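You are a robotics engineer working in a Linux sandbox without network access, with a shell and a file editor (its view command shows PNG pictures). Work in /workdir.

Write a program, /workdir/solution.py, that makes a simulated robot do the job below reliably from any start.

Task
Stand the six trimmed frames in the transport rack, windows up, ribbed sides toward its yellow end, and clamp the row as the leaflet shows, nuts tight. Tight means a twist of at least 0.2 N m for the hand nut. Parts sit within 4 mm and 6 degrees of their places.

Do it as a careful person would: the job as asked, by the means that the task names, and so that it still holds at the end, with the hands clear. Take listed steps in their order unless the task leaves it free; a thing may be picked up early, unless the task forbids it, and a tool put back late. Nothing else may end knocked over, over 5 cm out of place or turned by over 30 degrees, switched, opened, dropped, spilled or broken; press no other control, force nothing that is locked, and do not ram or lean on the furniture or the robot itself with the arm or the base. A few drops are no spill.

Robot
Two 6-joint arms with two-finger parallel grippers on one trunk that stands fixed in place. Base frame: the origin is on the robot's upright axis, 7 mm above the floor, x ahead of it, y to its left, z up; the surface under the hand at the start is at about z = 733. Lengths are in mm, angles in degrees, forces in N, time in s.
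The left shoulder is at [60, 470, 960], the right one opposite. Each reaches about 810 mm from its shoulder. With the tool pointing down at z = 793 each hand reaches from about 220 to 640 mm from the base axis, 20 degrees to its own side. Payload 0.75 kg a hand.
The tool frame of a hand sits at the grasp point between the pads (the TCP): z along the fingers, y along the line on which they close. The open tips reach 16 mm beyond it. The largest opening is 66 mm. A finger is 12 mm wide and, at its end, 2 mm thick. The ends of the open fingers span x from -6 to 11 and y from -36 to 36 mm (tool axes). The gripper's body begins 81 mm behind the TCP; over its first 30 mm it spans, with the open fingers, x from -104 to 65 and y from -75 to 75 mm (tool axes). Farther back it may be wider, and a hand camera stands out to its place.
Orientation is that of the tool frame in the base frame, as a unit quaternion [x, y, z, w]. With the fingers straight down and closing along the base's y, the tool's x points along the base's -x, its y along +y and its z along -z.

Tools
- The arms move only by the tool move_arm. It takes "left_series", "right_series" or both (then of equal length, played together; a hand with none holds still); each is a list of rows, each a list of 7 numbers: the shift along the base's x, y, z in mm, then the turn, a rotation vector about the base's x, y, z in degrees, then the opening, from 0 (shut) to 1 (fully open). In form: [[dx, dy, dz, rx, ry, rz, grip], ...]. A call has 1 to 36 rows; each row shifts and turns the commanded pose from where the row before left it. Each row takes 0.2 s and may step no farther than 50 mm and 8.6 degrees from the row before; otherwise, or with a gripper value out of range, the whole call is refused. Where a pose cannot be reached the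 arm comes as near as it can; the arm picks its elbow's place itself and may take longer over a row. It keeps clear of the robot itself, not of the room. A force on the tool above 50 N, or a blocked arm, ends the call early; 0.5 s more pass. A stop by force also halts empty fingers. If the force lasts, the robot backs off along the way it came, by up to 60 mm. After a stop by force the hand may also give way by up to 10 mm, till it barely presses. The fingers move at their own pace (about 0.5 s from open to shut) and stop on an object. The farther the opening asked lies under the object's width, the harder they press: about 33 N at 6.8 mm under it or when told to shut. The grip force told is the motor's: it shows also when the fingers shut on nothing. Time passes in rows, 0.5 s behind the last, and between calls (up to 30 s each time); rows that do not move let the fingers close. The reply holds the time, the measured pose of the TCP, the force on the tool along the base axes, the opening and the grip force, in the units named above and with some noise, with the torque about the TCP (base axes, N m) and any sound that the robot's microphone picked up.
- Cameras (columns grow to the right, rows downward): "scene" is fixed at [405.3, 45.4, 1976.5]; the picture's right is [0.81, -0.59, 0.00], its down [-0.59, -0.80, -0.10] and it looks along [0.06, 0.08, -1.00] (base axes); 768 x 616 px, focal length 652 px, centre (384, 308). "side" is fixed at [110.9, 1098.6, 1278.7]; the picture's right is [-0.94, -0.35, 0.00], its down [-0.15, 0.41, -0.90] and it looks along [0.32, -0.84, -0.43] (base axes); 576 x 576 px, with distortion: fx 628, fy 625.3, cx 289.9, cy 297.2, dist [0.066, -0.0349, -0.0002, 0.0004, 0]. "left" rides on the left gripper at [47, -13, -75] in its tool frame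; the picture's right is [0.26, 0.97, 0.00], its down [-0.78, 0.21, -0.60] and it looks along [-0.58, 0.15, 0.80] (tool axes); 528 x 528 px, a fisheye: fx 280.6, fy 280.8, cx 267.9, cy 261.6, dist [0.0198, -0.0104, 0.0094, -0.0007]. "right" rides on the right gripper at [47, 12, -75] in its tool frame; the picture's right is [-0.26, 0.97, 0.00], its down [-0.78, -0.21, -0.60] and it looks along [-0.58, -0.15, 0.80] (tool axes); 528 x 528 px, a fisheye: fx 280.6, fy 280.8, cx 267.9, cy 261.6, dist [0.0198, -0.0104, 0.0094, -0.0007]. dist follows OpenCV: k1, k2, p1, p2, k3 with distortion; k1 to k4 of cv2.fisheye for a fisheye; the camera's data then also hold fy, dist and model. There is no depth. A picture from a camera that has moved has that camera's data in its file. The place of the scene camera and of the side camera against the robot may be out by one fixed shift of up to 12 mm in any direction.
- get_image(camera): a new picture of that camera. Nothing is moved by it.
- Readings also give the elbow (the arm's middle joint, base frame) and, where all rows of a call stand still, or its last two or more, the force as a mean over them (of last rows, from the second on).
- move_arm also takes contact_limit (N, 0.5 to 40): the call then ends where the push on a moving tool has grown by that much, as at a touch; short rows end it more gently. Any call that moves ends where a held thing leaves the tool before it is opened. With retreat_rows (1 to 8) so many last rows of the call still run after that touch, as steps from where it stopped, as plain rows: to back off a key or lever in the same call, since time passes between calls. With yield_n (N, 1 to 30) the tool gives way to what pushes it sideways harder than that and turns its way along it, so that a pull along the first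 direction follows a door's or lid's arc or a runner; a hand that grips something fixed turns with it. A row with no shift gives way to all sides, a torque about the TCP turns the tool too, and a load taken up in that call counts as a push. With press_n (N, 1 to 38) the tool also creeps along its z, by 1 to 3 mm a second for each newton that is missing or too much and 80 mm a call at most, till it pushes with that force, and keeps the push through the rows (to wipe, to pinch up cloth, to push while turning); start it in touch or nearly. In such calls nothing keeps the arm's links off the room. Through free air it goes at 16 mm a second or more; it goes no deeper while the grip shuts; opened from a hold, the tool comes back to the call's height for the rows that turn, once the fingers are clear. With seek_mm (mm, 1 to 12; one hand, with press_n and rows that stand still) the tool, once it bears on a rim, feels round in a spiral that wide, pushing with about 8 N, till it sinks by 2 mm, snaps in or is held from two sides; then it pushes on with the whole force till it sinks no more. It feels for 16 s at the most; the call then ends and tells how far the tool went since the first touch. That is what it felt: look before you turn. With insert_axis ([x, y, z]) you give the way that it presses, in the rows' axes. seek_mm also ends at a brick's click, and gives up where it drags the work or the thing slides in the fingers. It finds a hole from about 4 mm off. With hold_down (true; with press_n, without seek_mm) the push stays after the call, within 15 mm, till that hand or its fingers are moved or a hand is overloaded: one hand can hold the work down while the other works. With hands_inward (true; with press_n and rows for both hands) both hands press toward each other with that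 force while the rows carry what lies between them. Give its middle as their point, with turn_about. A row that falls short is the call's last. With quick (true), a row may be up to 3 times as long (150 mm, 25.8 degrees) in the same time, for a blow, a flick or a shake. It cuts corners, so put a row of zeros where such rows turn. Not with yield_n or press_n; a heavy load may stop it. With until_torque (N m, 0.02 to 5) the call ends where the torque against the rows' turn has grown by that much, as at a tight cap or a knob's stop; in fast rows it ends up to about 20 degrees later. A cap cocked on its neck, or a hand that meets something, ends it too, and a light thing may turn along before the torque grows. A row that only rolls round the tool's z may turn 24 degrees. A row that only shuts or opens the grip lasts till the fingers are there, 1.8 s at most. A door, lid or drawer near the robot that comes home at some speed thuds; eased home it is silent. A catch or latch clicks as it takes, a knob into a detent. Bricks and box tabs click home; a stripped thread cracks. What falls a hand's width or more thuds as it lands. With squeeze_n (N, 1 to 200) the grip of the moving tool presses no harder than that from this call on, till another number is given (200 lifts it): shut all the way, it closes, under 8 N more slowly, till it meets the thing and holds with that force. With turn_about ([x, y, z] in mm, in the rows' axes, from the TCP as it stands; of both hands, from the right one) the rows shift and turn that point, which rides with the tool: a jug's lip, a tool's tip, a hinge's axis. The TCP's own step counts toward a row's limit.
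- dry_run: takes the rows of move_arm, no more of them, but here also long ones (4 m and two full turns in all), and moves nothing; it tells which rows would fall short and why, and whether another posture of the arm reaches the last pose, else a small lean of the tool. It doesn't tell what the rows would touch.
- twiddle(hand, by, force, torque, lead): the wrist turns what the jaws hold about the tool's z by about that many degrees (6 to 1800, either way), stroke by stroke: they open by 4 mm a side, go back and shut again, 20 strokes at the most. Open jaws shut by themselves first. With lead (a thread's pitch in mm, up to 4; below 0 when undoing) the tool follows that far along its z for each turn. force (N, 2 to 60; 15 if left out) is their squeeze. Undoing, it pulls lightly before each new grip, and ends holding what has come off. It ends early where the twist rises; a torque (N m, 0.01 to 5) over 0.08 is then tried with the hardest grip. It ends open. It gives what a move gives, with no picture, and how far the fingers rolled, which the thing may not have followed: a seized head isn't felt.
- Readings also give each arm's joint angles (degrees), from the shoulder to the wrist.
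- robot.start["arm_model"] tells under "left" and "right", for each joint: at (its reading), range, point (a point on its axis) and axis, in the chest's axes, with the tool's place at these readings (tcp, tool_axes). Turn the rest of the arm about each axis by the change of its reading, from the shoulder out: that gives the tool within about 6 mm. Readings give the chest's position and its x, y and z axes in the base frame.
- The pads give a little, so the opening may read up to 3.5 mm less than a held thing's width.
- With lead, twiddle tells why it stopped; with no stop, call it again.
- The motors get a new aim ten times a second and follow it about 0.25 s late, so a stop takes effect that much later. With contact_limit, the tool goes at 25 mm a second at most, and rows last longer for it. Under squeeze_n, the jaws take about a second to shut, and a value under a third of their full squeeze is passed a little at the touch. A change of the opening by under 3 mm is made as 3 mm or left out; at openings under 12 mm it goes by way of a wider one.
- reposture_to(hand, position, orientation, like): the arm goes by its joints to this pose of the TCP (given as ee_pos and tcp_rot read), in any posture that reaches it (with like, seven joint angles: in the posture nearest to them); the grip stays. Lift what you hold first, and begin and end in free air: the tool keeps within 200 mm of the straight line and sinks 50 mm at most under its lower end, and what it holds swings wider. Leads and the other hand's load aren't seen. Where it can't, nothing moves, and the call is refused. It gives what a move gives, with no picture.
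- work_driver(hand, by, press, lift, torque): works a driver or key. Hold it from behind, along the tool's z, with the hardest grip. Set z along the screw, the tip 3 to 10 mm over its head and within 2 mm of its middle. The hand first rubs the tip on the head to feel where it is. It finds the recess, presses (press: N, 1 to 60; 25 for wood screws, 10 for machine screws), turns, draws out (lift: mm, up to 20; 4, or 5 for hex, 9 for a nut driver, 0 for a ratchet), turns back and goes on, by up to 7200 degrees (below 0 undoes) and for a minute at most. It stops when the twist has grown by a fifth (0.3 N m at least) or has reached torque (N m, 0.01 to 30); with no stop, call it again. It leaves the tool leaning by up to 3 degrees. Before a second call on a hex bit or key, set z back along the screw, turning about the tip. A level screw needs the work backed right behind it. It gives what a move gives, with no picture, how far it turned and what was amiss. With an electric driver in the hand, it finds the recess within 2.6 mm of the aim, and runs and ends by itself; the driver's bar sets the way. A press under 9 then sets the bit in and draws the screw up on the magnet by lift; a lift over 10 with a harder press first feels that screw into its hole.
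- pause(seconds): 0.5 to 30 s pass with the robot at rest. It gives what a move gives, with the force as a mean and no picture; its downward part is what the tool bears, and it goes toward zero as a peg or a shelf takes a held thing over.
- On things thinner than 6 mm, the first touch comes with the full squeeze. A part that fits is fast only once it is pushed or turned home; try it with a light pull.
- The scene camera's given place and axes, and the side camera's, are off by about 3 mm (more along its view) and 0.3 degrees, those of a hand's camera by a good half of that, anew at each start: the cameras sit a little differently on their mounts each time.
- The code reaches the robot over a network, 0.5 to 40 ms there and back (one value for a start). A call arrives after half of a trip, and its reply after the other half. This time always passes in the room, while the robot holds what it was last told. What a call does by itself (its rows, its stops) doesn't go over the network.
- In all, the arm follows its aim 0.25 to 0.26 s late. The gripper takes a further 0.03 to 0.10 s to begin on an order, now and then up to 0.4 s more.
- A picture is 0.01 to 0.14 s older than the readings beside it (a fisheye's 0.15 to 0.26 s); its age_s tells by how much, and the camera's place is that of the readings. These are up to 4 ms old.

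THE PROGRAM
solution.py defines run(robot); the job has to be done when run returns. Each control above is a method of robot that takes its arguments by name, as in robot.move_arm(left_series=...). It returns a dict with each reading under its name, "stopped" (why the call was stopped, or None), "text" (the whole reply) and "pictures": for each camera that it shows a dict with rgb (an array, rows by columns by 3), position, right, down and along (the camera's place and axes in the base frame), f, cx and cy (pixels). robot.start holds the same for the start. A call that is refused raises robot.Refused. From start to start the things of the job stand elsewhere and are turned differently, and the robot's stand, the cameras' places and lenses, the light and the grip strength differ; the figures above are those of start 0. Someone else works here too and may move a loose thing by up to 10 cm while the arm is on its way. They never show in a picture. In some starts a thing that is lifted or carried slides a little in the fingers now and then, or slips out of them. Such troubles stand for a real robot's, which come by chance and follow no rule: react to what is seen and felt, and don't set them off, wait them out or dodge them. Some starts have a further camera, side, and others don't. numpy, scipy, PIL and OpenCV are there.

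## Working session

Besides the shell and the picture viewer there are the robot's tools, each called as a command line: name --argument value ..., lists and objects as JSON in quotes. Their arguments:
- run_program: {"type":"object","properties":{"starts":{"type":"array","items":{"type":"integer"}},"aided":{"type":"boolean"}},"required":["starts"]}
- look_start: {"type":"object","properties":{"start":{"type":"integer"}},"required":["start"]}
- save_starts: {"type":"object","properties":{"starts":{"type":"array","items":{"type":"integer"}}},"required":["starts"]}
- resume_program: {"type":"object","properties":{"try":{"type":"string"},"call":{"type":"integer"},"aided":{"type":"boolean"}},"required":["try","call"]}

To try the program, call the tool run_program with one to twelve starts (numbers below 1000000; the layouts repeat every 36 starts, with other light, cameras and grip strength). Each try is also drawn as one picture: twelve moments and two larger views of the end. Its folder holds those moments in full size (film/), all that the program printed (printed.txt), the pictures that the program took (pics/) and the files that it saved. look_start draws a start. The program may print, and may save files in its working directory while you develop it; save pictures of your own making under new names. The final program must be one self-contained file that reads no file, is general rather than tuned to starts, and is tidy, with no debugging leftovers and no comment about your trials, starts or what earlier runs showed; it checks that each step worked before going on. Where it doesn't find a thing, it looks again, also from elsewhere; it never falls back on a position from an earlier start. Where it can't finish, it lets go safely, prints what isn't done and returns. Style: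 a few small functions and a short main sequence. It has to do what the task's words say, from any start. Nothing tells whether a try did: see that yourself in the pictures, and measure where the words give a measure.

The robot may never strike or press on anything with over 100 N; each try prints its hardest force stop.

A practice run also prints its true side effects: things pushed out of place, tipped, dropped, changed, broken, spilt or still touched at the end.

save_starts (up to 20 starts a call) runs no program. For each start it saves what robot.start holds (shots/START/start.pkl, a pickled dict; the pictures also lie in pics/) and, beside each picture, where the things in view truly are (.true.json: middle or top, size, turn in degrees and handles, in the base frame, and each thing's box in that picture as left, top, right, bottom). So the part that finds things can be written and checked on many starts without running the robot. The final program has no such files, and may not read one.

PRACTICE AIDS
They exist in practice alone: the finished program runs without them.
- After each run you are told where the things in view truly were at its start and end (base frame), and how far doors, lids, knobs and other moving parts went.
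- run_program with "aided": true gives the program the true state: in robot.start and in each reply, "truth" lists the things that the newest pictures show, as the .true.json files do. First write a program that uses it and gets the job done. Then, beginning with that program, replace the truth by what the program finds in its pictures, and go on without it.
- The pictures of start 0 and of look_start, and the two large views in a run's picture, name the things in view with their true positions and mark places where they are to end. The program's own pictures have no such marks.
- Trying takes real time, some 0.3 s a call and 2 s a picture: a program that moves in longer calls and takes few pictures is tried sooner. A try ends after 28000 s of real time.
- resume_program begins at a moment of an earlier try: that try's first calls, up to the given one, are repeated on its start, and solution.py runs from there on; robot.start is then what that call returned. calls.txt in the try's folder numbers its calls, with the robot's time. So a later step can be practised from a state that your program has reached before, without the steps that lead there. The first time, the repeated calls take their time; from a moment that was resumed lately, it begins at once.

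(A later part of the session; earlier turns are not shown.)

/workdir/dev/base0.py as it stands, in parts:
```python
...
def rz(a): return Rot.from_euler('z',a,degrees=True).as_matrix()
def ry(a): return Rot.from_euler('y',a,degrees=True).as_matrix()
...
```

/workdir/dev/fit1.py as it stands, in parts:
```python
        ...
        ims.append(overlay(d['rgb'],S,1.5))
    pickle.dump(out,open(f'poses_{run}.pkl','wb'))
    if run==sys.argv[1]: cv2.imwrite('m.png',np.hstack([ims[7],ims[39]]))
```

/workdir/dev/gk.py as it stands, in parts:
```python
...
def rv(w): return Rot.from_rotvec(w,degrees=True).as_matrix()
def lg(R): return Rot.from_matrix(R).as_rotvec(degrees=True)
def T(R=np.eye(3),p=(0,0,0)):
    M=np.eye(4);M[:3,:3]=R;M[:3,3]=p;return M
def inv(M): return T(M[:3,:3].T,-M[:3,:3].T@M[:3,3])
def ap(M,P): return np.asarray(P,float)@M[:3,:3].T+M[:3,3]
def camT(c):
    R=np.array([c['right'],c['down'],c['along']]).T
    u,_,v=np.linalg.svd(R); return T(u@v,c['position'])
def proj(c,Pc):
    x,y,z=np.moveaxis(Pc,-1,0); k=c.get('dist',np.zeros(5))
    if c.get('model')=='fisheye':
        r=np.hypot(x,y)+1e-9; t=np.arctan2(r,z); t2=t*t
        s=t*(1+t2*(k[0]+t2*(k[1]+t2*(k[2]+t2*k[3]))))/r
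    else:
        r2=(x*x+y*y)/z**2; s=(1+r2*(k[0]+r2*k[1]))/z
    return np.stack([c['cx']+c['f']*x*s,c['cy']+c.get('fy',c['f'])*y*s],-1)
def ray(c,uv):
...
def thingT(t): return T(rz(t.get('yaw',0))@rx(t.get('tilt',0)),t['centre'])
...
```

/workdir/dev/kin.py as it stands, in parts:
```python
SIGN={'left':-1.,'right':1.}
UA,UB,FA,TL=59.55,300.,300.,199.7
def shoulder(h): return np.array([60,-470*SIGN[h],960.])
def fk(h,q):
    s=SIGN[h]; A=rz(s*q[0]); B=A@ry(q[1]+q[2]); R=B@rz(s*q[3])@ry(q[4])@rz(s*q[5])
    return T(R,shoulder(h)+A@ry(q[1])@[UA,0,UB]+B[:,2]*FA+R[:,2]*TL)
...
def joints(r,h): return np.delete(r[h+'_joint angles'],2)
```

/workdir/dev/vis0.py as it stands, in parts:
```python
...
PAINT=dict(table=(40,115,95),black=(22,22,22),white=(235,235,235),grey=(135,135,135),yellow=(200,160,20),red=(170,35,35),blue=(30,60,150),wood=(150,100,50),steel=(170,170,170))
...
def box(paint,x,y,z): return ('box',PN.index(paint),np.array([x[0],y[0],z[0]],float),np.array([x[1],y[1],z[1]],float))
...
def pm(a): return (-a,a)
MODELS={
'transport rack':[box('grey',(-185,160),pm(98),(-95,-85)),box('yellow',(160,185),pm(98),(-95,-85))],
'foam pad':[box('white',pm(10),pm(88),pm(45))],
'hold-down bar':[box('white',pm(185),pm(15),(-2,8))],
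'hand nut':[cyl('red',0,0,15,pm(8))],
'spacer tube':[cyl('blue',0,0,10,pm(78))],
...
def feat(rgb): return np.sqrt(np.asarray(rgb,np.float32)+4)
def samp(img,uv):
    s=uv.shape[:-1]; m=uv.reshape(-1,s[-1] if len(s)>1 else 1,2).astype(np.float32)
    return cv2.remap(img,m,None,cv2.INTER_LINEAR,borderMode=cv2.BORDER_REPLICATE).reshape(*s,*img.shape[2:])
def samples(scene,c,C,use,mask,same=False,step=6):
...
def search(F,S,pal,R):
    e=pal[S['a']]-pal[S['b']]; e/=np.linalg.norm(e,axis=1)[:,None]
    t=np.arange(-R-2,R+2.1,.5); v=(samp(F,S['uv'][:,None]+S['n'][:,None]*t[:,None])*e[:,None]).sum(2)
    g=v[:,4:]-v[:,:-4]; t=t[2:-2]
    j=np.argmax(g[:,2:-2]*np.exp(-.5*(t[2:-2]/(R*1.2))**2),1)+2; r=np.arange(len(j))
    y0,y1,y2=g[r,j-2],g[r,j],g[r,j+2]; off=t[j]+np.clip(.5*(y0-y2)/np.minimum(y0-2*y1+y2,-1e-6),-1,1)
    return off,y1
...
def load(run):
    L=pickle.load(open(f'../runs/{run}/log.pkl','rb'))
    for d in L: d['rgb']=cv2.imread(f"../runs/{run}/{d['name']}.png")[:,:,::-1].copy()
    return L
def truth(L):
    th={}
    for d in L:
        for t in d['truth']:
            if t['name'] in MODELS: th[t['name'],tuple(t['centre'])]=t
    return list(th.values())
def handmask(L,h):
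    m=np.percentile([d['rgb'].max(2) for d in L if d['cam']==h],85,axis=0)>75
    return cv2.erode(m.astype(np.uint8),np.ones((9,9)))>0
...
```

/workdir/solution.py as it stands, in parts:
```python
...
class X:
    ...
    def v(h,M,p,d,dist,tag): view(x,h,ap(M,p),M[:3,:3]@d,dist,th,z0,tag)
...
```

View /workdir/dev/m.png

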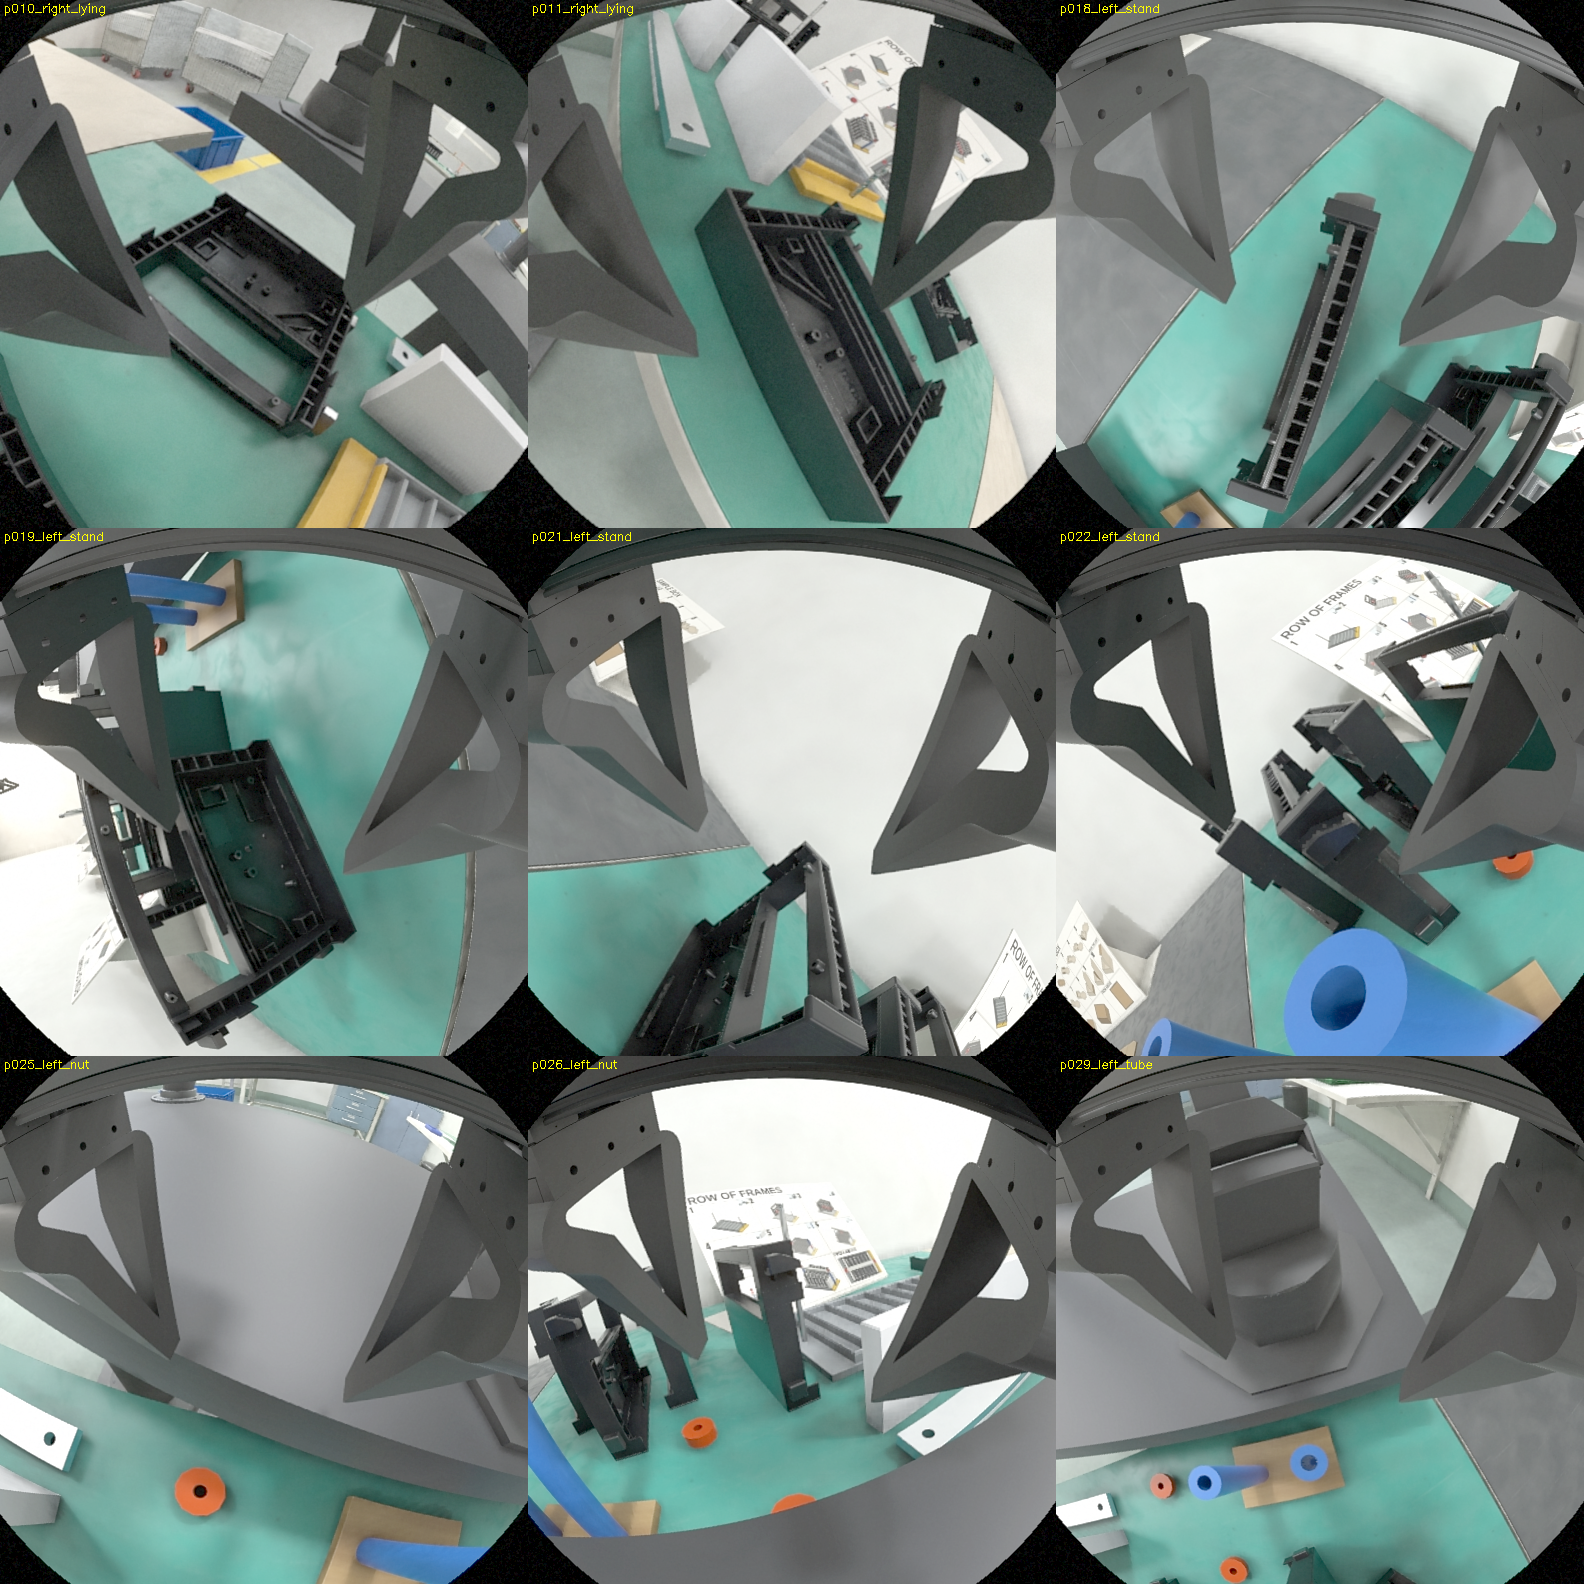

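View /workdir/dev/m2.png

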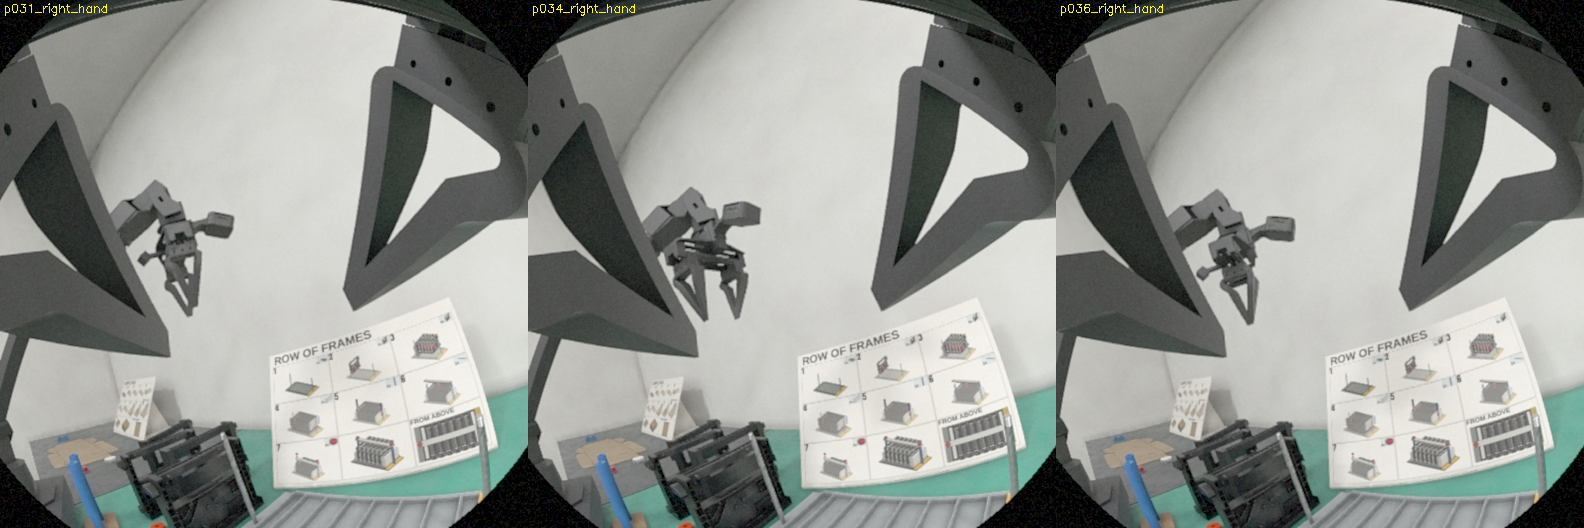

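```bash
cd /workdir/dev; cat > ba.py <<'E'
from vis0 import *
import sys, scipy.sparse as sp
from scipy.sparse.linalg import spsolve
runs=sys.argv[1:]; L=[]
for run in runs:
    Lr=load(run)
    try: P=pickle.load(open(f'poses_{run}.pkl','rb'))
    except: P={}
    for d in Lr:
        d['key']=(run,d['name']); d['C']=P.get(d['name'],camT(d['pic']))
    L+=[d for d in Lr if d['cam'] in SIGN and 'own' not in d['name'] and 'hand' not in d['name']]
masks={h:handmask(L,h) for h in SIGN}
sift=cv2.SIFT_create(1500,contrastThreshold=.015)
for d in L:
    g=cv2.cvtColor((255*(d['rgb']/255)**.7).astype(np.uint8),cv2.COLOR_RGB2GRAY)
    k,de=sift.detectAndCompute(g,cv2.erode(masks[d['cam']].astype(np.uint8),np.ones((9,9))))
    ok=np.array([p.size<9 for p in k]); d['uv']=np.array([p.pt for p in k])[ok]-.25; de=de[ok]; d['de']=np.sqrt(de/de.sum(1)[:,None]); d['ray']=ray(d['pic'],d['uv'])
N=len(L); raw=[]
for i in range(N):
    for j in range(i):
        s=L[i]['de']@L[j]['de'].T; b=s.argmax(1); a=np.arange(len(b)); top=-np.partition(-s,1,axis=1)[:,:2]
        ok=(s.argmax(0)[b]==a)&((2-2*top[:,0])<.64*(2-2*top[:,1]))
        if ok.sum()>10: raw.append((i,j,a[ok],b[ok]))
I=np.concatenate([np.full(len(m[2]),m[0]) for m in raw]);J=np.concatenate([np.full(len(m[2]),m[1]) for m in raw])
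A=np.concatenate([L[m[0]]['ray'][m[2]] for m in raw]);B=np.concatenate([L[m[1]]['ray'][m[3]] for m in raw])
R=np.array([d['C'][:3,:3] for d in L]);p=np.array([d['C'][:3,3] for d in L]);R0=R.copy();p0=p.copy()
def res(Ri,pi,Rj,pj):
    a=np.einsum('nij,nj->ni',Ri,A);b=np.einsum('nij,nj->ni',Rj,B);t=pj-pi
    return 280*(np.cross(a,b)*t).sum(1)/np.sqrt((np.cross(t,a)**2).sum(1)+(np.cross(t,b)**2).sum(1)+1e-9)
for sc in(12,8,6,4,3,2,2,1.5,1,1,.7,.7,.5,.5,.5,.5,.5):
    r=res(R[I],p[I],R[J],p[J]); w=1/(1+(r/sc)**2)/sc; Jc=[]
    for side in(0,1):
        for k in range(6):
            e=np.eye(3)[k%3]*1e-4; R2,p2=(R,p+e) if k<3 else (rv(e)@R,p)
            Jc.append(((res(R2[I],p2[I],R[J],p[J]) if side==0 else res(R[I],p[I],R2[J],p2[J]))-r)/1e-4*w)
    cols=np.c_[I[:,None]*6+np.arange(6),J[:,None]*6+np.arange(6)]
    M=sp.csr_matrix((np.array(Jc).T.ravel(),(np.repeat(np.arange(len(r)),12),cols.ravel())),shape=(len(r),6*N))
    pw=np.tile([1/5]*3+[1/2]*3,N)**2; x0=np.c_[p-p0,lg(R@R0.transpose(0,2,1))].ravel()
    H=(M.T@M).toarray()+np.diag(pw); dx=-np.linalg.solve(H,M.T@(r*w)+pw*x0).reshape(N,6); p+=dx[:,:3]; R=rv(dx[:,3:])@R
print(len(r),(abs(r)<1).sum(),np.median(abs(r[abs(r)<1])),abs(dx).max(0))
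out={}
for i,d in enumerate(L): out[d['key']]=(T(R[i],p[i]),int((((I==i)|(J==i))&(abs(r)<.7)).sum()))
print([v[1] for v in out.values()])
pickle.dump(out,open(f'ba_{runs[0]}.pkl','wb'))
E
(time python3 ba.py 005_start9 007_start9) 2>&1 | grep -v '^$' & (python3 ba.py 005_start4;  python3 ba.py 005_start0); wait
cat > kfit.py <<'E'
from vis0 import *
def frames(h,q):
    s=SIGN[h]; A=rz(s*q[0]); A2=A@ry(q[1]); B=A2@ry(q[2]); C=B@rz(s*q[3]); R=C@ry(q[4])@rz(s*q[5]); S=shoulder(h); E=S+A2@[UA,0,UB]; W=E+B[:,2]*FA
    return np.array([S,S,E,W,W,W]),np.array([[0,0,s],A[:,1],A[:,1],s*B[:,2],C[:,1],s*R[:,2]]),R
def grav(h,q):
    P,Ax,R=frames(h,q); S,E,W=P[0],P[2],P[3]
    ms=[(1,.79,S+(E-S)*.69),(2,.32,E+(W-E)*.35),(2,.41,E+(W-E)*.84),(4,.12,W+R[:,2]*47),(5,.6,W+R@[-25,0,105])]
    return np.array([sum(np.cross(c-P[j],[0,0,-9.81e-3*m])@Ax[j] for k,m,c in ms if k>=j) for j in range(6)])
if __name__=='__main__':
  for run in('005_start9','005_start4','005_start0'):
    BA=pickle.load(open(f'ba_{run}.pkl','rb')); D=[]
    for r in {k[0] for k in BA}:
        for d in pickle.load(open(f'../runs/{r}/log.pkl','rb')):
            if (r,d['name']) in BA and BA[r,d['name']][1]>150: d['C']=BA[r,d['name']][0]; d['q']=joints(d,d['cam']); d['g']=grav(d['cam'],d['q']); d['m']=inv(fk(d['cam'],d['q']))@camT(d['pic']); D.append(d)
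    for mode in('off','off+sag','off+sag+play'):
        def res(x,full=False):
            G=T(rv(x[3:6]),x[:3]); out=[]
            for d in D:
                h=d['cam']; y=x[7:31] if h=='left' else x[31:]
                dq=y[:6]+('sag' in mode)*y[6:12]*d['g']+('play' in mode)*y[12:18]*np.tanh(d['g']/.02)
                C=fk(h,d['q']+dq)@d['m']@T(rv(y[21:24]),y[18:21]); Cm=d['C'].copy(); Cm[:3,3]=(Cm[:3,3]-[500,0,800])*(1+x[6]/100); Cm=G@Cm; Cm[:3,3]+=[500,0,800]
                out.append(np.r_[(Cm-C)[:3,3],lg(Cm[:3,:3]@C[:3,:3].T)*5])
            if full: return np.array(out)/[1,1,1,5,5,5]
            return np.r_[np.ravel(out),x*np.r_[[.01]*7,([.1]*6+[.3]*12+[.5]*3+[4]*3)*2]]
        f=least_squares(res,np.zeros(55),loss='soft_l1',max_nfev=12); r=res(f.x,True)
        print(run,mode,len(D),'rms',r.std(0),'med',np.median(abs(r),0),'G',f.x[:7])
        if mode!='off':
          for y in(f.x[7:31],f.x[31:]): print('    off',y[:6],'sag',y[7:12],'play',y[13:18],'cam',y[18:])
E
time python3 kfit.py
```

```text
125704 74669 0.15444978837731774 [0.22 0.22 0.17 0.01 0.02 0.02]
[2379, 2724, 1701, 384, 2074, 2841, 2713, 3220, 3686, 1326, 2362, 1633, 1821, 1650, 1571, 1984, 1915, 2115, 4261, 3260, 2254, 4380, 1697, 2490, 2024, 4190, 2179, 1716, 2845, 2918, 3280, 1240, 1066, 3656, 515, 483, 3287, 1207, 2879, 3247, 1066, 2841, 1486, 3914, 705, 2849, 2303, 3255, 675, 3281, 656, 3956, 2671, 4182, 3698, 2037, 1779, 3085, 1351, 3695]
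221562 126585 0.13128548527073627 [0.16 0.14 0.19 0.04 0.03 0.01]
[1851, 1039, 1699, 3372, 2964, 3306, 4112, 4612, 4654, 2600, 3804, 2674, 4105, 2780, 2294, 2202, 1514, 2895, 3758, 3699, 3237, 5585, 5654, 2711, 3142, 1605, 4890, 5333, 3454, 3535, 3422, 4253, 3266, 2996, 6584, 2836, 1356, 3926, 3585, 4426, 4275, 5770, 6283, 5962, 2393, 6178, 1374, 5346, 5348, 2170, 5253, 3234, 4984, 5168, 4465, 3009, 6115, 6058, 3511, 5916, 32, 3140, 2250, 467, 3727, 1285, 11, 267, 112, 127, 857, 702, 318, 48, 143, 43, 162, 24, 30, 38, 20, 683, 204, 18, 16, 591, 193, 380, 43, 111]
real	1m2.890s
user	1m2.907s
sys	0m0.952s
141087 87504 0.14338196624093336 [0.18 0.09 0.16 0.01 0.03 0.01]
[1406, 1902, 3260, 1941, 3137, 3565, 3756, 3750, 2973, 3466, 1926, 3482, 2251, 3709, 1926, 1799, 1436, 1877, 4135, 4234, 3548, 3002, 4330, 4019, 1429, 3936, 3708, 3179, 3920, 4262, 911, 2466, 518, 808, 3342, 873, 1975, 2098, 2655, 3796, 3456, 3154, 1520, 4195, 539, 2485, 3076, 3897, 1525, 4280, 2552, 2946, 2613, 3182, 2961, 2028, 4168, 3843, 2304, 2130]
005_start9 off 75 rms [1.23 0.63 0.85 0.11 0.16 0.16] med [0.43 0.44 0.48 0.06 0.09 0.05] G [ 1.05  0.11  5.52 -0.15 -0.4  -0.09  0.13]
005_start9 off+sag 75 rms [1.86 1.47 1.23 0.21 0.18 0.26] med [0.83 0.77 1.06 0.16 0.09 0.15] G [ 0.13 -0.06  0.38 -0.18 -0.03 -0.    0.46]
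    off [-0.43 -0.24  0.06  0.89 -1.25  1.27] sag [-0.02  0.22  0.04 -0.13  0.  ] play [-0. -0.  0.  0.  0.] cam [ 0.03 -0.41 -0.21 -0.02  0.88 -0.85]
    off [-0.77  0.02 -0.02  2.55 -0.85  0.16] sag [ 0.01  0.12 -0.19 -0.09 -0.01] play [ 0. -0. -0.  0.  0.] cam [ 0.03  0.54  0.55 -0.3   0.14  0.19]
005_start9 off+sag+play 75 rms [1.38 0.97 0.91 0.15 0.18 0.23] med [0.64 0.43 0.64 0.1  0.09 0.12] G [ 0.22 -0.19  1.06 -0.26 -0.1  -0.09  0.46]
    off [-0.4  -0.23  0.08  0.73 -1.12  1.46] sag [ 0.01  0.18  0.02 -0.05 -0.03] play [-0.23  0.08  0.03 -0.05  0.06] cam [ 0.17 -0.93 -0.61 -0.05  0.82 -0.86]
    off [-0.74 -0.03 -0.08  2.23 -0.64  0.32] sag [ 0.01  0.13  0.39 -0.15  0.02] play [-0.03 -0.08  0.01 -0.05 -0.04] cam [-0.02  1.64  1.78 -0.33 -0.03  0.18]
005_start4 off 60 rms [0.81 0.78 0.82 0.11 0.13 0.13] med [0.38 0.35 0.48 0.06 0.07 0.05] G [-5.08  4.9   8.89  0.19 -0.56  0.48 -0.67]
005_start4 off+sag 60 rms [0.83 0.82 0.73 0.11 0.13 0.15] med [0.39 0.37 0.41 0.07 0.08 0.08] G [-5.09  5.2   9.56  0.23 -0.61  0.51 -0.78]
    off [-0.2  -0.3   0.08 -0.67  2.68 -0.08] sag [ 0.   -0.15  0.39  0.16 -0.54] play [-0. -0. -0.  0. -0.] cam [ 1.31  0.93 -5.   -0.15  0.07  0.03]
    off [ 0.61 -0.1  -1.56 -0.52  0.47 -0.03] sag [-0.01  0.34 -0.06 -0.27 -0.64] play [-0. -0. -0. -0.  0.] cam [ 0.42  0.5   0.02 -0.23 -0.07 -0.05]
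005_start4 off+sag+play 60 rms [0.84 0.81 0.74 0.1  0.13 0.14] med [0.4  0.4  0.43 0.06 0.08 0.07] G [-4.96  5.12  9.47  0.24 -0.6   0.48 -0.77]
    off [-0.22 -0.14  0.34 -0.63  2.53 -0.12] sag [-0.   -0.3   0.48  0.45 -0.15] play [-0.11  0.27 -0.08  0.07  0.02] cam [ 1.37  0.89 -5.04 -0.13  0.06  0.03]
    off [ 0.59 -0.05 -0.91 -0.52  0.47 -0.02] sag [-0.01  0.35 -0.02 -0.16 -0.19] play [-0.04 -0.68 -0.01 -0.04 -0.02] cam [ 0.41  0.53 -0.03 -0.23 -0.07 -0.05]
005_start0 off 60 rms [0.85 0.71 0.54 0.09 0.11 0.12] med [0.35 0.31 0.32 0.05 0.07 0.06] G [-0.64 -4.83  6.22  0.   -0.13 -0.56 -0.22]
005_start0 off+sag 60 rms [1.85 1.67 1.27 0.13 0.13 0.33] med [0.91 1.05 0.73 0.08 0.08 0.14] G [-0.21 -0.3   0.33  0.39  0.11 -0.32  0.77]
    off [ 0.74 -0.3  -0.04 -1.05 -1.86 -2.64] sag [ 0.03  0.11  0.34 -0.2  -0.04] play [-0.  0. -0. -0.  0.] cam [ 1.21  0.12  0.04 -0.11 -0.78  1.19]
    off [-0.48  1.02  0.03 -1.11  1.2   1.13] sag [-0.02 -0.06 -0.03  0.05 -0.05] play [-0.  0. -0.  0.  0.] cam [-0.07  0.19  0.49 -0.07 -0.57  0.81]
005_start0 off+sag+play 60 rms [1.23 1.16 0.73 0.1  0.13 0.17] med [0.57 0.71 0.48 0.07 0.08 0.1 ] G [-0.16 -0.77  0.61  0.08  0.06 -0.29  0.62]
    off [ 0.59 -0.45 -0.03 -0.76 -1.45 -3.39] sag [ 0.07  0.32  0.34  0.21 -0.02] play [-0.44 -0.03  0.04 -1.19 -0.08] cam [ 2.35  0.53 -0.05 -0.07 -0.44  0.71]
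    off [-0.31  0.88  0.03 -1.43  1.65  1.4 ] sag [-0.09 -0.22  0.22 -0.13 -0.09] play [ 0.88  0.03 -0.01  0.12 -0.11] cam [-0.05  0.24  1.17 -0.08 -0.52  0.72]
real	0m37.313s
user	0m46.233s
sys	0m0.038s
```

```bash
cd /workdir/dev; python3 - <<'E'
import re
s=open('kfit.py').read()
s=s.replace("f=least_squares(res,np.zeros(55),loss='soft_l1',max_nfev=12); r=res(f.x,True)","""x=np.zeros(55)
        for it in range(4):
            r=res(x); J=np.array([(res(x+e*1e-4)-r)/1e-4 for e in np.eye(55)]).T; dx=x*0
            for k in range(10):
                w=1/(1+((r+J@dx)/(1 if k else 100))**2); w[-55:]=1; dx=-np.linalg.solve(J.T*w@J,J.T*w@r)
            x=x+dx
        class f: pass
        f.x=x; r=res(x,True); pickle.dump(x,open(f'kin_{run}_{mode}.pkl','wb'))""").replace("if mode!='off':","if 1:").replace("[1]>150","[1]>600")
s=s.replace("d['q']=joints(d,d['cam']);","d['q']=fineq(d,d['cam']);").replace("if __name__","""def fineq(d,h):
    q=joints(d,h); P,Ax,R=frames(h,q); p=fk(h,q)[:3,3]; J=np.radians(np.cross(Ax,p-P)).T
    return q+J.T@np.linalg.solve(J@J.T+np.eye(3)*9,np.array(d[h+'_ee_pos'])-p)
if __name__""")
open('kfit.py','w').write(s)
E
python3 kfit.py
```

```text
005_start9 off 67 rms [0.54 0.51 0.75 0.1  0.11 0.09] med [0.31 0.33 0.42 0.05 0.08 0.05] G [ 1.4  -0.33  6.23 -0.13 -0.44 -0.14  0.05]
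    off [-0.25 -0.23  0.17  0.47 -0.86  2.57] sag [0. 0. 0. 0. 0.] play [0. 0. 0. 0. 0.] cam [ 0.89 -0.53 -1.45 -0.04  0.15  0.1 ]
    off [-0.79 -0.43  0.23  2.15 -0.61  0.5 ] sag [0. 0. 0. 0. 0.] play [0. 0. 0. 0. 0.] cam [-0.05  1.94  3.51 -0.29  0.11  0.08]
005_start9 off+sag 67 rms [0.52 0.53 0.72 0.09 0.1  0.08] med [0.3  0.33 0.39 0.05 0.07 0.05] G [ 1.3  -0.64  6.17 -0.14 -0.44 -0.15  0.06]
    off [-0.23 -0.15 -0.4   0.48 -0.83  2.59] sag [-0.01  0.16 -0.31 -0.39 -0.37] play [0. 0. 0. 0. 0.] cam [ 0.92 -0.42 -1.7  -0.03  0.17  0.11]
    off [-0.81 -0.57  0.22  2.2  -0.59  0.48] sag [ 0.01  0.02  0.23 -0.06 -0.02] play [0. 0. 0. 0. 0.] cam [-0.05  1.95  3.51 -0.29  0.09  0.07]
005_start9 off+sag+play 67 rms [0.52 0.53 0.72 0.08 0.1  0.08] med [0.3  0.32 0.4  0.05 0.07 0.05] G [ 1.31 -0.64  6.18 -0.14 -0.44 -0.15  0.06]
    off [-0.23 -0.14 -0.38  0.48 -0.83  2.59] sag [-0.01  0.16 -0.4  -0.35 -0.12] play [-0.02 -0.04  0.03 -0.02 -0.02] cam [ 0.92 -0.42 -1.69 -0.03  0.17  0.11]
    off [-0.81 -0.52  0.19  2.2  -0.6   0.48] sag [ 0.01  0.02  0.12 -0.04  0.31] play [-0.06  0.02  0.04 -0.01 -0.03] cam [-0.04  1.94  3.52 -0.29  0.09  0.07]
005_start4 off 57 rms [0.83 0.82 0.85 0.11 0.14 0.14] med [0.36 0.31 0.47 0.07 0.06 0.05] G [-4.92  4.54  8.66  0.16 -0.57  0.46 -0.79]
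    off [-0.23 -0.24 -0.41 -0.58  2.56 -0.16] sag [0. 0. 0. 0. 0.] play [0. 0. 0. 0. 0.] cam [ 1.34  0.7  -4.65 -0.14  0.08  0.04]
    off [ 0.58 -0.12 -0.25 -0.54  0.38 -0.  ] sag [0. 0. 0. 0. 0.] play [0. 0. 0. 0. 0.] cam [ 0.4   0.35  0.12 -0.22 -0.06 -0.05]
005_start4 off+sag 57 rms [0.82 0.84 0.78 0.1  0.13 0.14] med [0.34 0.31 0.39 0.06 0.07 0.06] G [-4.98  4.64  8.66  0.18 -0.57  0.47 -0.81]
    off [-0.24 -0.28  0.42 -0.58  2.54 -0.15] sag [ 0.   -0.23  0.25  0.28 -0.13] play [0. 0. 0. 0. 0.] cam [ 1.28  0.56 -4.38 -0.15  0.06  0.03]
    off [ 0.59 -0.09 -1.81 -0.55  0.43 -0.  ] sag [-0.    0.43 -0.01 -0.27 -0.75] play [0. 0. 0. 0. 0.] cam [ 0.4   0.43  0.16 -0.23 -0.05 -0.05]
005_start4 off+sag+play 57 rms [0.82 0.83 0.8  0.1  0.13 0.14] med [0.3  0.29 0.4  0.06 0.06 0.05] G [-4.98  4.47  8.46  0.16 -0.56  0.45 -0.83]
    off [-0.25 -0.23  0.5  -0.54  2.55 -0.18] sag [ 0.   -0.27  0.59  0.61  0.15] play [-0.03  0.06 -0.08 -0.11 -0.01] cam [ 1.26  0.45 -4.22 -0.15  0.05  0.02]
    off [ 0.58 -0.08 -1.71 -0.55  0.45 -0.  ] sag [-0.    0.45  0.08 -0.15 -0.33] play [-0.01 -0.19 -0.02 -0.04 -0.03] cam [ 0.4   0.43  0.2  -0.23 -0.05 -0.05]
005_start0 off 58 rms [0.9  0.73 0.53 0.09 0.11 0.12] med [0.35 0.27 0.33 0.05 0.06 0.07] G [-0.86 -5.16  6.32 -0.02 -0.12 -0.58 -0.2 ]
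    off [ 1.04  0.07 -0.01 -0.83 -2.25 -4.15] sag [0. 0. 0. 0. 0.] play [0. 0. 0. 0. 0.] cam [ 2.11  0.98 -0.13 -0.04  0.1   0.04]
    off [-0.42  0.33 -0.35 -1.67  2.08  2.46] sag [0. 0. 0. 0. 0.] play [0. 0. 0. 0. 0.] cam [-0.45  0.04  3.31 -0.09  0.    0.01]
005_start0 off+sag 58 rms [0.9  0.69 0.52 0.08 0.09 0.1 ] med [0.34 0.28 0.28 0.04 0.06 0.05] G [-1.13 -4.94  5.1  -0.02 -0.05 -0.57 -0.19]
    off [ 1.01  0.03 -0.29 -0.78 -2.33 -4.16] sag [ 0.01  0.11  0.18 -0.01 -1.  ] play [0. 0. 0. 0. 0.] cam [ 2.12  0.85  0.1  -0.05  0.09  0.04]
    off [-0.43  0.47 -0.6  -1.6   2.07  2.45] sag [-0.01  0.08  0.41 -0.09 -1.39] play [0. 0. 0. 0. 0.] cam [-0.43 -0.17  3.69 -0.12  0.01  0.02]
005_start0 off+sag+play 58 rms [0.9  0.69 0.52 0.08 0.09 0.1 ] med [0.34 0.29 0.29 0.04 0.07 0.05] G [-1.09 -4.91  5.12 -0.02 -0.05 -0.56 -0.19]
    off [ 1.01  0.02 -0.25 -0.78 -2.12 -4.16] sag [0.01 0.11 0.31 0.07 0.42] play [ 0.   -0.03 -0.02 -0.23 -0.08] cam [ 2.11  0.85  0.11 -0.04  0.09  0.03]
    off [-0.43  0.42 -0.56 -1.6   1.87  2.44] sag [-0.01  0.09  0.5  -0.09 -1.23] play [ 0.05 -0.06 -0.02  0.21 -0.01] cam [-0.42 -0.18  3.69 -0.11  0.01  0.02]
```

```bash
cd /workdir/dev; cat > kfit2.py <<'E'
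from kfit import *
def fk2(h,q,y):
    s=SIGN[h]; e=lambda k:T(rv(y[6*k+3:6*k+6]),y[6*k:6*k+3])
    return T(p=shoulder(h))@e(0)@T(rz(s*q[0]))@e(1)@T(ry(q[1]))@T(p=[UA,0,UB])@e(2)@T(ry(q[2]))@T(p=[0,0,FA])@e(3)@T(rz(s*q[3]))@e(4)@T(ry(q[4]))@e(5)@T(rz(s*q[5]))@T(p=[0,0,TL])
for run in('005_start9','005_start4','005_start0'):
    BA=pickle.load(open(f'ba_{run}.pkl','rb')); D=[]; Al=[]
    for r in sorted({k[0] for k in BA}):
        for d in pickle.load(open(f'../runs/{r}/log.pkl','rb')):
            if d['cam'] in SIGN:
                d['q']=fineq(d,d['cam']); d['m']=inv(fk(d['cam'],d['q']))@camT(d['pic']); d['key']=(r,d['name']); Al.append(d)
            if (r,d['name']) in BA and BA[r,d['name']][1]>600: d['C']=BA[r,d['name']][0]; D.append(d)
    def cam(d,x):
        h=d['cam']; y=x[7:49] if h=='left' else x[49:]
        return fk2(h,d['q'],y)@d['m']@T(rv(y[39:42]),y[36:39])
    def meas(C,x):
        Cm=C.copy(); Cm[:3,3]=(Cm[:3,3]-[500,0,800])*(1+x[6]/100); Cm=T(rv(x[3:6]),x[:3])@Cm; Cm[:3,3]+=[500,0,800]; return Cm
    def res(x,full=False):
        out=[]
        for d in D:
            C=cam(d,x); Cm=meas(d['C'],x); out.append(np.r_[(Cm-C)[:3,3],lg(Cm[:3,:3]@C[:3,:3].T)*8]*2)
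        if full: return np.array(out)/[1,1,1,8,8,8]/2
        p=np.tile([.5]*3+[3.]*3,7); p[[5,10,16,23,28,35]]=.3
        return np.r_[np.ravel(out),x*np.r_[[.05]*6,3,p,p]]
    n=91;x=np.zeros(n)
    for it in range(3):
        r=res(x); J=np.array([(res(x+e*1e-4)-r)/1e-4 for e in np.eye(n)]).T; dx=x*0
        for k in range(10):
            w=1/(1+((r+J@dx)/(2 if k else 100))**2); w[-n:]=1; dx=-np.linalg.solve(J.T*w@J,J.T*w@r)
        x=x+dx
    r=res(x,True); print(run,'rms',r.std(0),'med',np.median(abs(r),0),'G',x[:7])
    print(np.c_[x[7:49].reshape(7,6),x[49:].reshape(7,6)])
    if run=='005_start9': pickle.dump({d['key']:cam(d,x) for d in Al},open('kposes9.pkl','wb'))
    rr=np.array([lg(cam(d,x)[:3,:3].T@meas(d['C'],x)[:3,:3]) for d in D]); print('cam frame',rr.std(0))
E
python3 kfit2.py
```

```text
005_start9 rms [0.42 0.45 0.54 0.06 0.09 0.08] med [0.24 0.24 0.28 0.04 0.05 0.04] G [-0.2  -0.57  3.94 -0.05 -0.27 -0.12 -0.05]
[[-0.02  0.41  0.14 -0.02 -0.2   0.05  0.02 -0.4  -0.18 -0.04  0.22 -0.73]
 [-1.49 -0.06  0.14  0.01  0.32  0.    0.77  0.29 -0.18  0.1  -0.38 -0.01]
 [-0.11 -0.06 -0.69 -0.03 -0.1   0.1  -0.19  0.29 -0.76 -0.07  0.15 -0.02]
 [-0.2  -0.06  0.8  -0.03  0.03 -0.57  0.24  0.29 -0.86 -0.09 -0.03  1.94]
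 [ 1.18  0.22  0.8  -0.09 -0.85 -0.01 -0.45 -0.36 -0.86  0.14 -0.66  0.02]
 [ 0.45  0.22 -1.08  0.09 -0.01 -2.56  0.22 -0.36  0.91 -0.24 -0.01  0.54]
 [ 0.88 -0.43 -1.63 -0.06  0.19  0.09 -0.03  2.46  2.99 -0.29  0.1   0.07]]
cam frame [0.07 0.08 0.08]
005_start4 rms [0.76 0.82 0.64 0.1  0.11 0.13] med [0.28 0.26 0.33 0.06 0.05 0.06] G [-3.58  4.02  8.92  0.12 -0.56  0.34 -0.49]
[[ 0.09  0.77  0.17  0.03  0.15  0.11 -0.05 -0.81 -0.26 -0.14 -0.14  0.21]
 [-0.74  0.4   0.17  0.03 -0.41  0.   -0.39  0.74 -0.26  0.11 -0.24  0.  ]
 [ 0.06  0.4   0.31  0.09 -0.44 -0.07  0.21  0.74  1.09 -0.13 -0.18  0.03]
 [-0.67  0.4   0.18 -0.06  0.09  0.71  0.54  0.74  0.76 -0.13 -0.08 -0.55]
 [ 0.6   0.39  0.18  0.19  2.53  0.01 -0.46 -0.15  0.76  0.07  0.56 -0.01]
 [-1.68  0.39 -1.83  0.13  0.03 -0.11 -0.14 -0.15 -0.25 -0.16  0.01 -0.01]
 [ 1.18 -0.87 -2.92 -0.14  0.09  0.04  0.36  0.28 -0.08 -0.26 -0.05 -0.05]]
cam frame [0.08 0.11 0.13]
005_start0 rms [0.85 0.67 0.46 0.08 0.09 0.12] med [0.28 0.26 0.24 0.04 0.05 0.05] G [ 0.09 -4.84  7.54  0.04 -0.17 -0.6  -0.29]
[[-0.05 -0.22  0.2   0.16 -0.   -0.92  0.05  0.26 -0.27 -0.28  0.03 -0.61]
 [-0.43  0.02  0.2   0.06  0.01 -0.01 -0.12  0.38 -0.27  0.14 -0.11 -0.01]
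 [ 0.25  0.02  1.23  0.01 -0.1   0.11  0.13  0.38  0.62 -0.11 -0.24  0.09]
 [-0.08  0.02  0.66  0.17  0.01  0.82  0.19  0.38  0.33 -0.03 -0.03 -1.63]
 [ 0.54 -0.03  0.66 -0.15 -2.18  0.01 -0.81 -0.5   0.33  0.06  2.14 -0.02]
 [ 0.69 -0.03 -0.44  0.17 -0.03  4.28 -0.05 -0.5   1.84 -0.08  0.02  2.4 ]
 [ 2.14  0.84  0.12 -0.03  0.09  0.06 -0.31  0.66  2.79 -0.11 -0.    0.04]]
cam frame [0.08 0.09 0.12]
```

```bash
cd /workdir/dev; cat > meas.py <<'E'
from vis0 import *
KP=pickle.load(open('kposes9.pkl','rb')); L=[]
for r in('005_start9','007_start9'):
    for d in load(r):
        if d['cam'] in SIGN and 'own' not in d['name']: d['C']=KP[r,d['name']]; d['id']=r[:3]+d['name'][:4]; L.append(d)
by={d['id']:d for d in L}
th=truth(L); masks={h:handmask(L,h) for h in SIGN}
for d in L: d['F']=cv2.GaussianBlur(feat(d['rgb']),(0,0),.7)
pal=feat(list(PAINT.values()))
def refine(scene,i,pics,Rs=(4,2),maxd=420):
    for R in Rs:
        ob=[]; M=scene[i][1]
        for d in pics:
            if np.linalg.norm(d['C'][:3,3]-M[:3,3])>maxd: continue
            S=samples(scene,d['pic'],d['C'],[i],masks[d['cam']])
            if len(S['uv'])<10: continue
            off,g=search(d['F'],S,pal,R); S['tg']=S['uv']+S['n']*off[:,None]; ob.append((d,{k:v[g>.7] for k,v in S.items()}))
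        mv=lambda x:M@T(rv(x[3:]),x[:3])
        f=least_squares(lambda x:np.concatenate([((proj(d['pic'],ap(inv(d['C'])@mv(x),S['L']))-S['tg'])*S['n']).sum(1) for d,S in ob]+[x*.01]),np.zeros(6),loss='cauchy',f_scale=.5)
        scene[i]=(scene[i][0],mv(f.x))
    return mv(f.x),np.median(abs(f.fun))
def grid(im,u,v,sc,st=10):
    im=np.ascontiguousarray(im)
    for a in range(int(np.ceil(u[0]/st))*st,int(u[1])+1,st):
        x=int((a-u[0])*sc); im[::5,min(x,im.shape[1]-1)]=(0,255,255); cv2.putText(im,str(a),(x-8,10),0,.33,(0,0,255),1)
    for a in range(int(np.ceil(v[0]/st))*st,int(v[1])+1,st):
        y=int((v[1]-a)*sc); im[min(y,im.shape[0]-1),::5]=(0,255,255); cv2.putText(im,str(a),(0,y+4),0,.33,(0,0,255),1)
    return im
def plane(axes,u,v,w,sc):
    U,V=np.meshgrid(np.arange(u[0],u[1],1/sc),np.arange(v[1],v[0],-1/sc)); P=np.zeros((*U.shape,3))+w; P[...,axes[0]]=U;P[...,axes[1]]=V; return P
def ortho(d,M,axes,u,v,w,sc=4,gam=.55,gain=1):
    im=samp(d['rgb'][:,:,::-1].copy(),proj(d['pic'],ap(inv(d['C'])@M,plane(axes,u,v,w,sc))))
    return grid(np.clip(255*gain*(im/255)**gam,0,255).astype(np.uint8),u,v,sc)
def tomo(M,axes,u,v,ws,sc,maxd=330,st=5):
    acc=0;n=0
    for d in L:
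        P=plane(axes,u,v,ws[len(ws)//2],sc); dist=np.linalg.norm(ap(M,P.mean((0,1)))-d['C'][:3,3])
        if dist>maxd: continue
        s=0;m=0
        for w in ws:
            uv=proj(d['pic'],ap(inv(d['C'])@M,plane(axes,u,v,w,sc))); ok=(samp(masks[d['cam']].astype(np.float32),uv)>.9)&(uv>3).all(2)&(uv<524).all(2)
            f=cv2.GaussianBlur(samp(feat(d['rgb']),uv),(0,0),1.2); s=s+np.stack(np.gradient(f,axis=(0,1)))*ok[...,None]; m=m+ok
        g=np.sqrt((s**2).sum((0,3)))/np.maximum(m,len(ws)/2); g=np.minimum(g,np.percentile(g,97)+1e-9)/(np.percentile(g,97)+1e-2); acc=acc+g/dist**2
    im=(255*np.clip(acc/np.percentile(acc,99.9),0,1)**1.5).astype(np.uint8)
    return grid(np.dstack([im]*3),u,v,sc,st)
if __name__=='__main__':
    MODELS['transport rack'][:]=[box('grey',(-185,155),pm(98),(-95,-85)),box('yellow',(155,185),pm(98),(-95,-85)),box('grey',pm(158),(-97,97),(-85,-75))]
    scene=[(MODELS[t['name']],thingT(t)) for t in th]
    for i,t in enumerate(th):
        if t['name'] in('transport rack','foam pad'):
            M,e=refine(scene,i,L[::2]+L[61:68]); print(t['name'],(M-thingT(t))[:3,3],lg(M[:3,:3]@thingT(t)[:3,:3].T),e)
            if t['name']=='transport rack': K=M
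    pickle.dump(scene,open('scene9.pkl','wb'))
    a=tomo(K,(0,2),(35,190),(-100,-65),np.linspace(-80,80,9),10)
    b=np.hstack([tomo(K,(1,2),(-105,-75),(-100,-65),[20,55,63,70,98,105,112,140],10),tomo(K,(1,2),(75,105),(-100,-65),[20,55,63,70,98,105,112,140],10),tomo(K,(0,1),(155,185),(-17.5,17.5),np.linspace(0,85,9),10),tomo(K,(0,1),(-185,-155),(-17.5,17.5),np.linspace(0,85,9),10)])
    c=ortho(by['007p005'],K,(1,2),(-8,8),(82.5,100),170,20)
    b=np.hstack([b,c]); cv2.imwrite('m.png',np.vstack([a[:,:b.shape[1]],b]))
E
time python3 meas.py
```

```text
transport rack [ 3.39 -0.3   2.36] [-0.04  0.72  0.08] 0.607708651031508
foam pad [ 1.54 -0.51  0.36] [-0.02 -0.09 -0.5 ] 0.25462443372850274
foam pad [ 1.84  0.4  -0.08] [ 0.09 -0.05  0.01] 0.34189236632406605
real	0m20.165s
user	0m21.785s
sys	0m0.753s
```

View /workdir/dev/m.png

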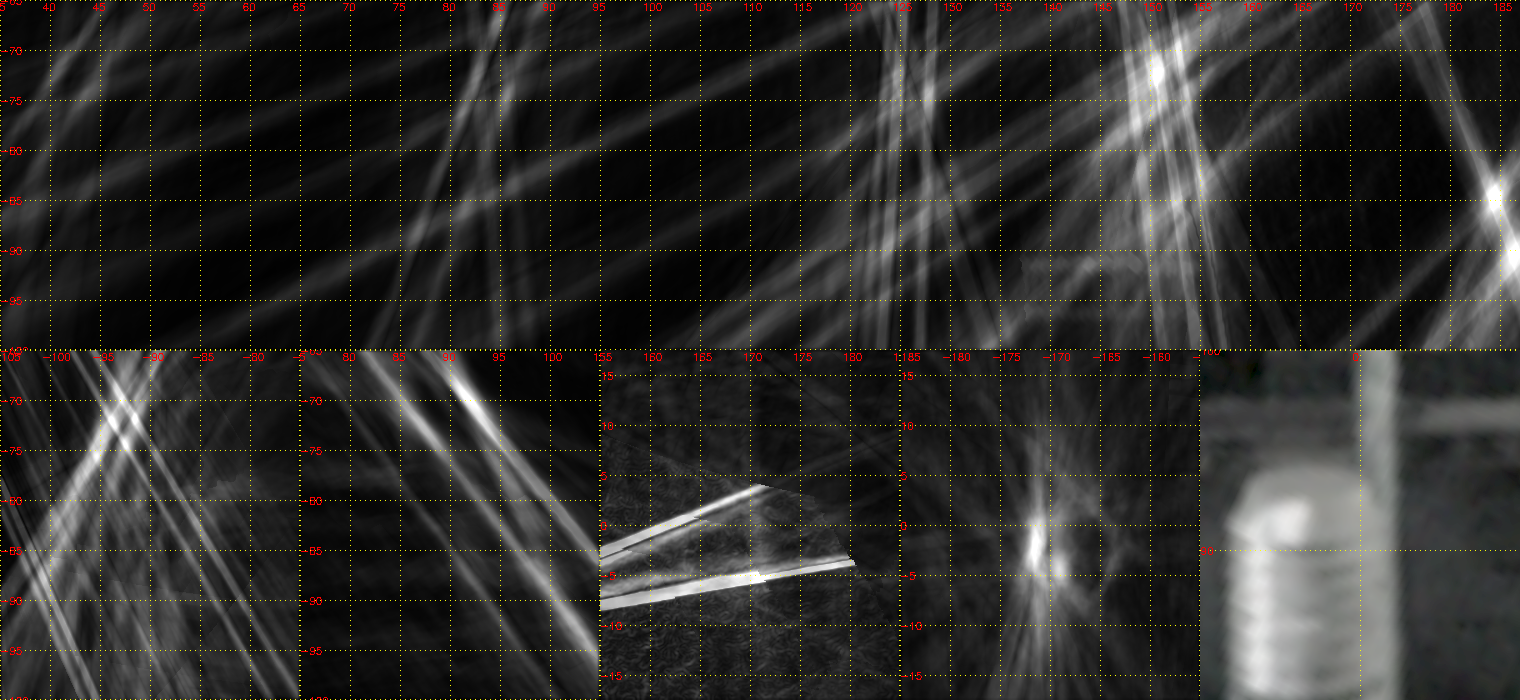

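```bash
cd /workdir/dev; cat > meas2.py <<'E'
from meas import *
scene=pickle.load(open('scene9.pkl','rb'))
fr=[i for i,t in enumerate(th) if t['name']=='trimmed frame']
ly=[i for i in fr if th[i]['tilt']==0 and th[i]['centre'][0]<500][0]; st=max(fr,key=lambda i:th[i]['centre'][1])
sh=T(p=[1.7,0,0]); A=sh@thingT(th[ly]); B=sh@thingT(th[st])
for k in range(9,25): print(k,ap(inv(A if k<18 else B),by['007p%03d'%k]['C'][:3,3]).round(0),end=' ')
o=lambda k,M,ax,u,v,w:ortho(by['007p%03d'%k],M,ax,u,v,w,3.7,.55,1.7)
X=(-105,105);Y=(-85,85);Z=(-28,28)
c1=np.vstack([o(9,A,(0,1),X,Y,10),o(11,A,(0,2),X,Z,-75),o(18,B,(0,2),X,Z,75),o(10,A,(0,2),X,Z,75)])
c2=np.vstack([o(9,A,(0,1),X,Y,-18),o(12,A,(1,2),X,Z,90),o(13,A,(1,2),X,Z,-90),o(24,B,(0,2),X,Z,75)])
cv2.imwrite('m.png',np.hstack([c1,c2]))
E
python3 meas2.py
```

```text
9 [  7.   2. 150.] 10 [-13. 156. 164.] 11 [  -1. -160.   93.] 12 [177.  -2.  98.] 13 [-177.    3.  109.] 14 [ 69.  47. 144.] 15 [-62.  50. 149.] 16 [ 70. -57. 146.] 17 [-63. -50. 151.] 18 [ -1. 213.  -3.] 19 [  1.  80. 175.] 20 [-147.  114.   77.] 21 [147. 122.  74.] 22 [301. 119.   0.] 23 [ 68. 215.  -0.] 24 [-68. 213.   4.] 
```

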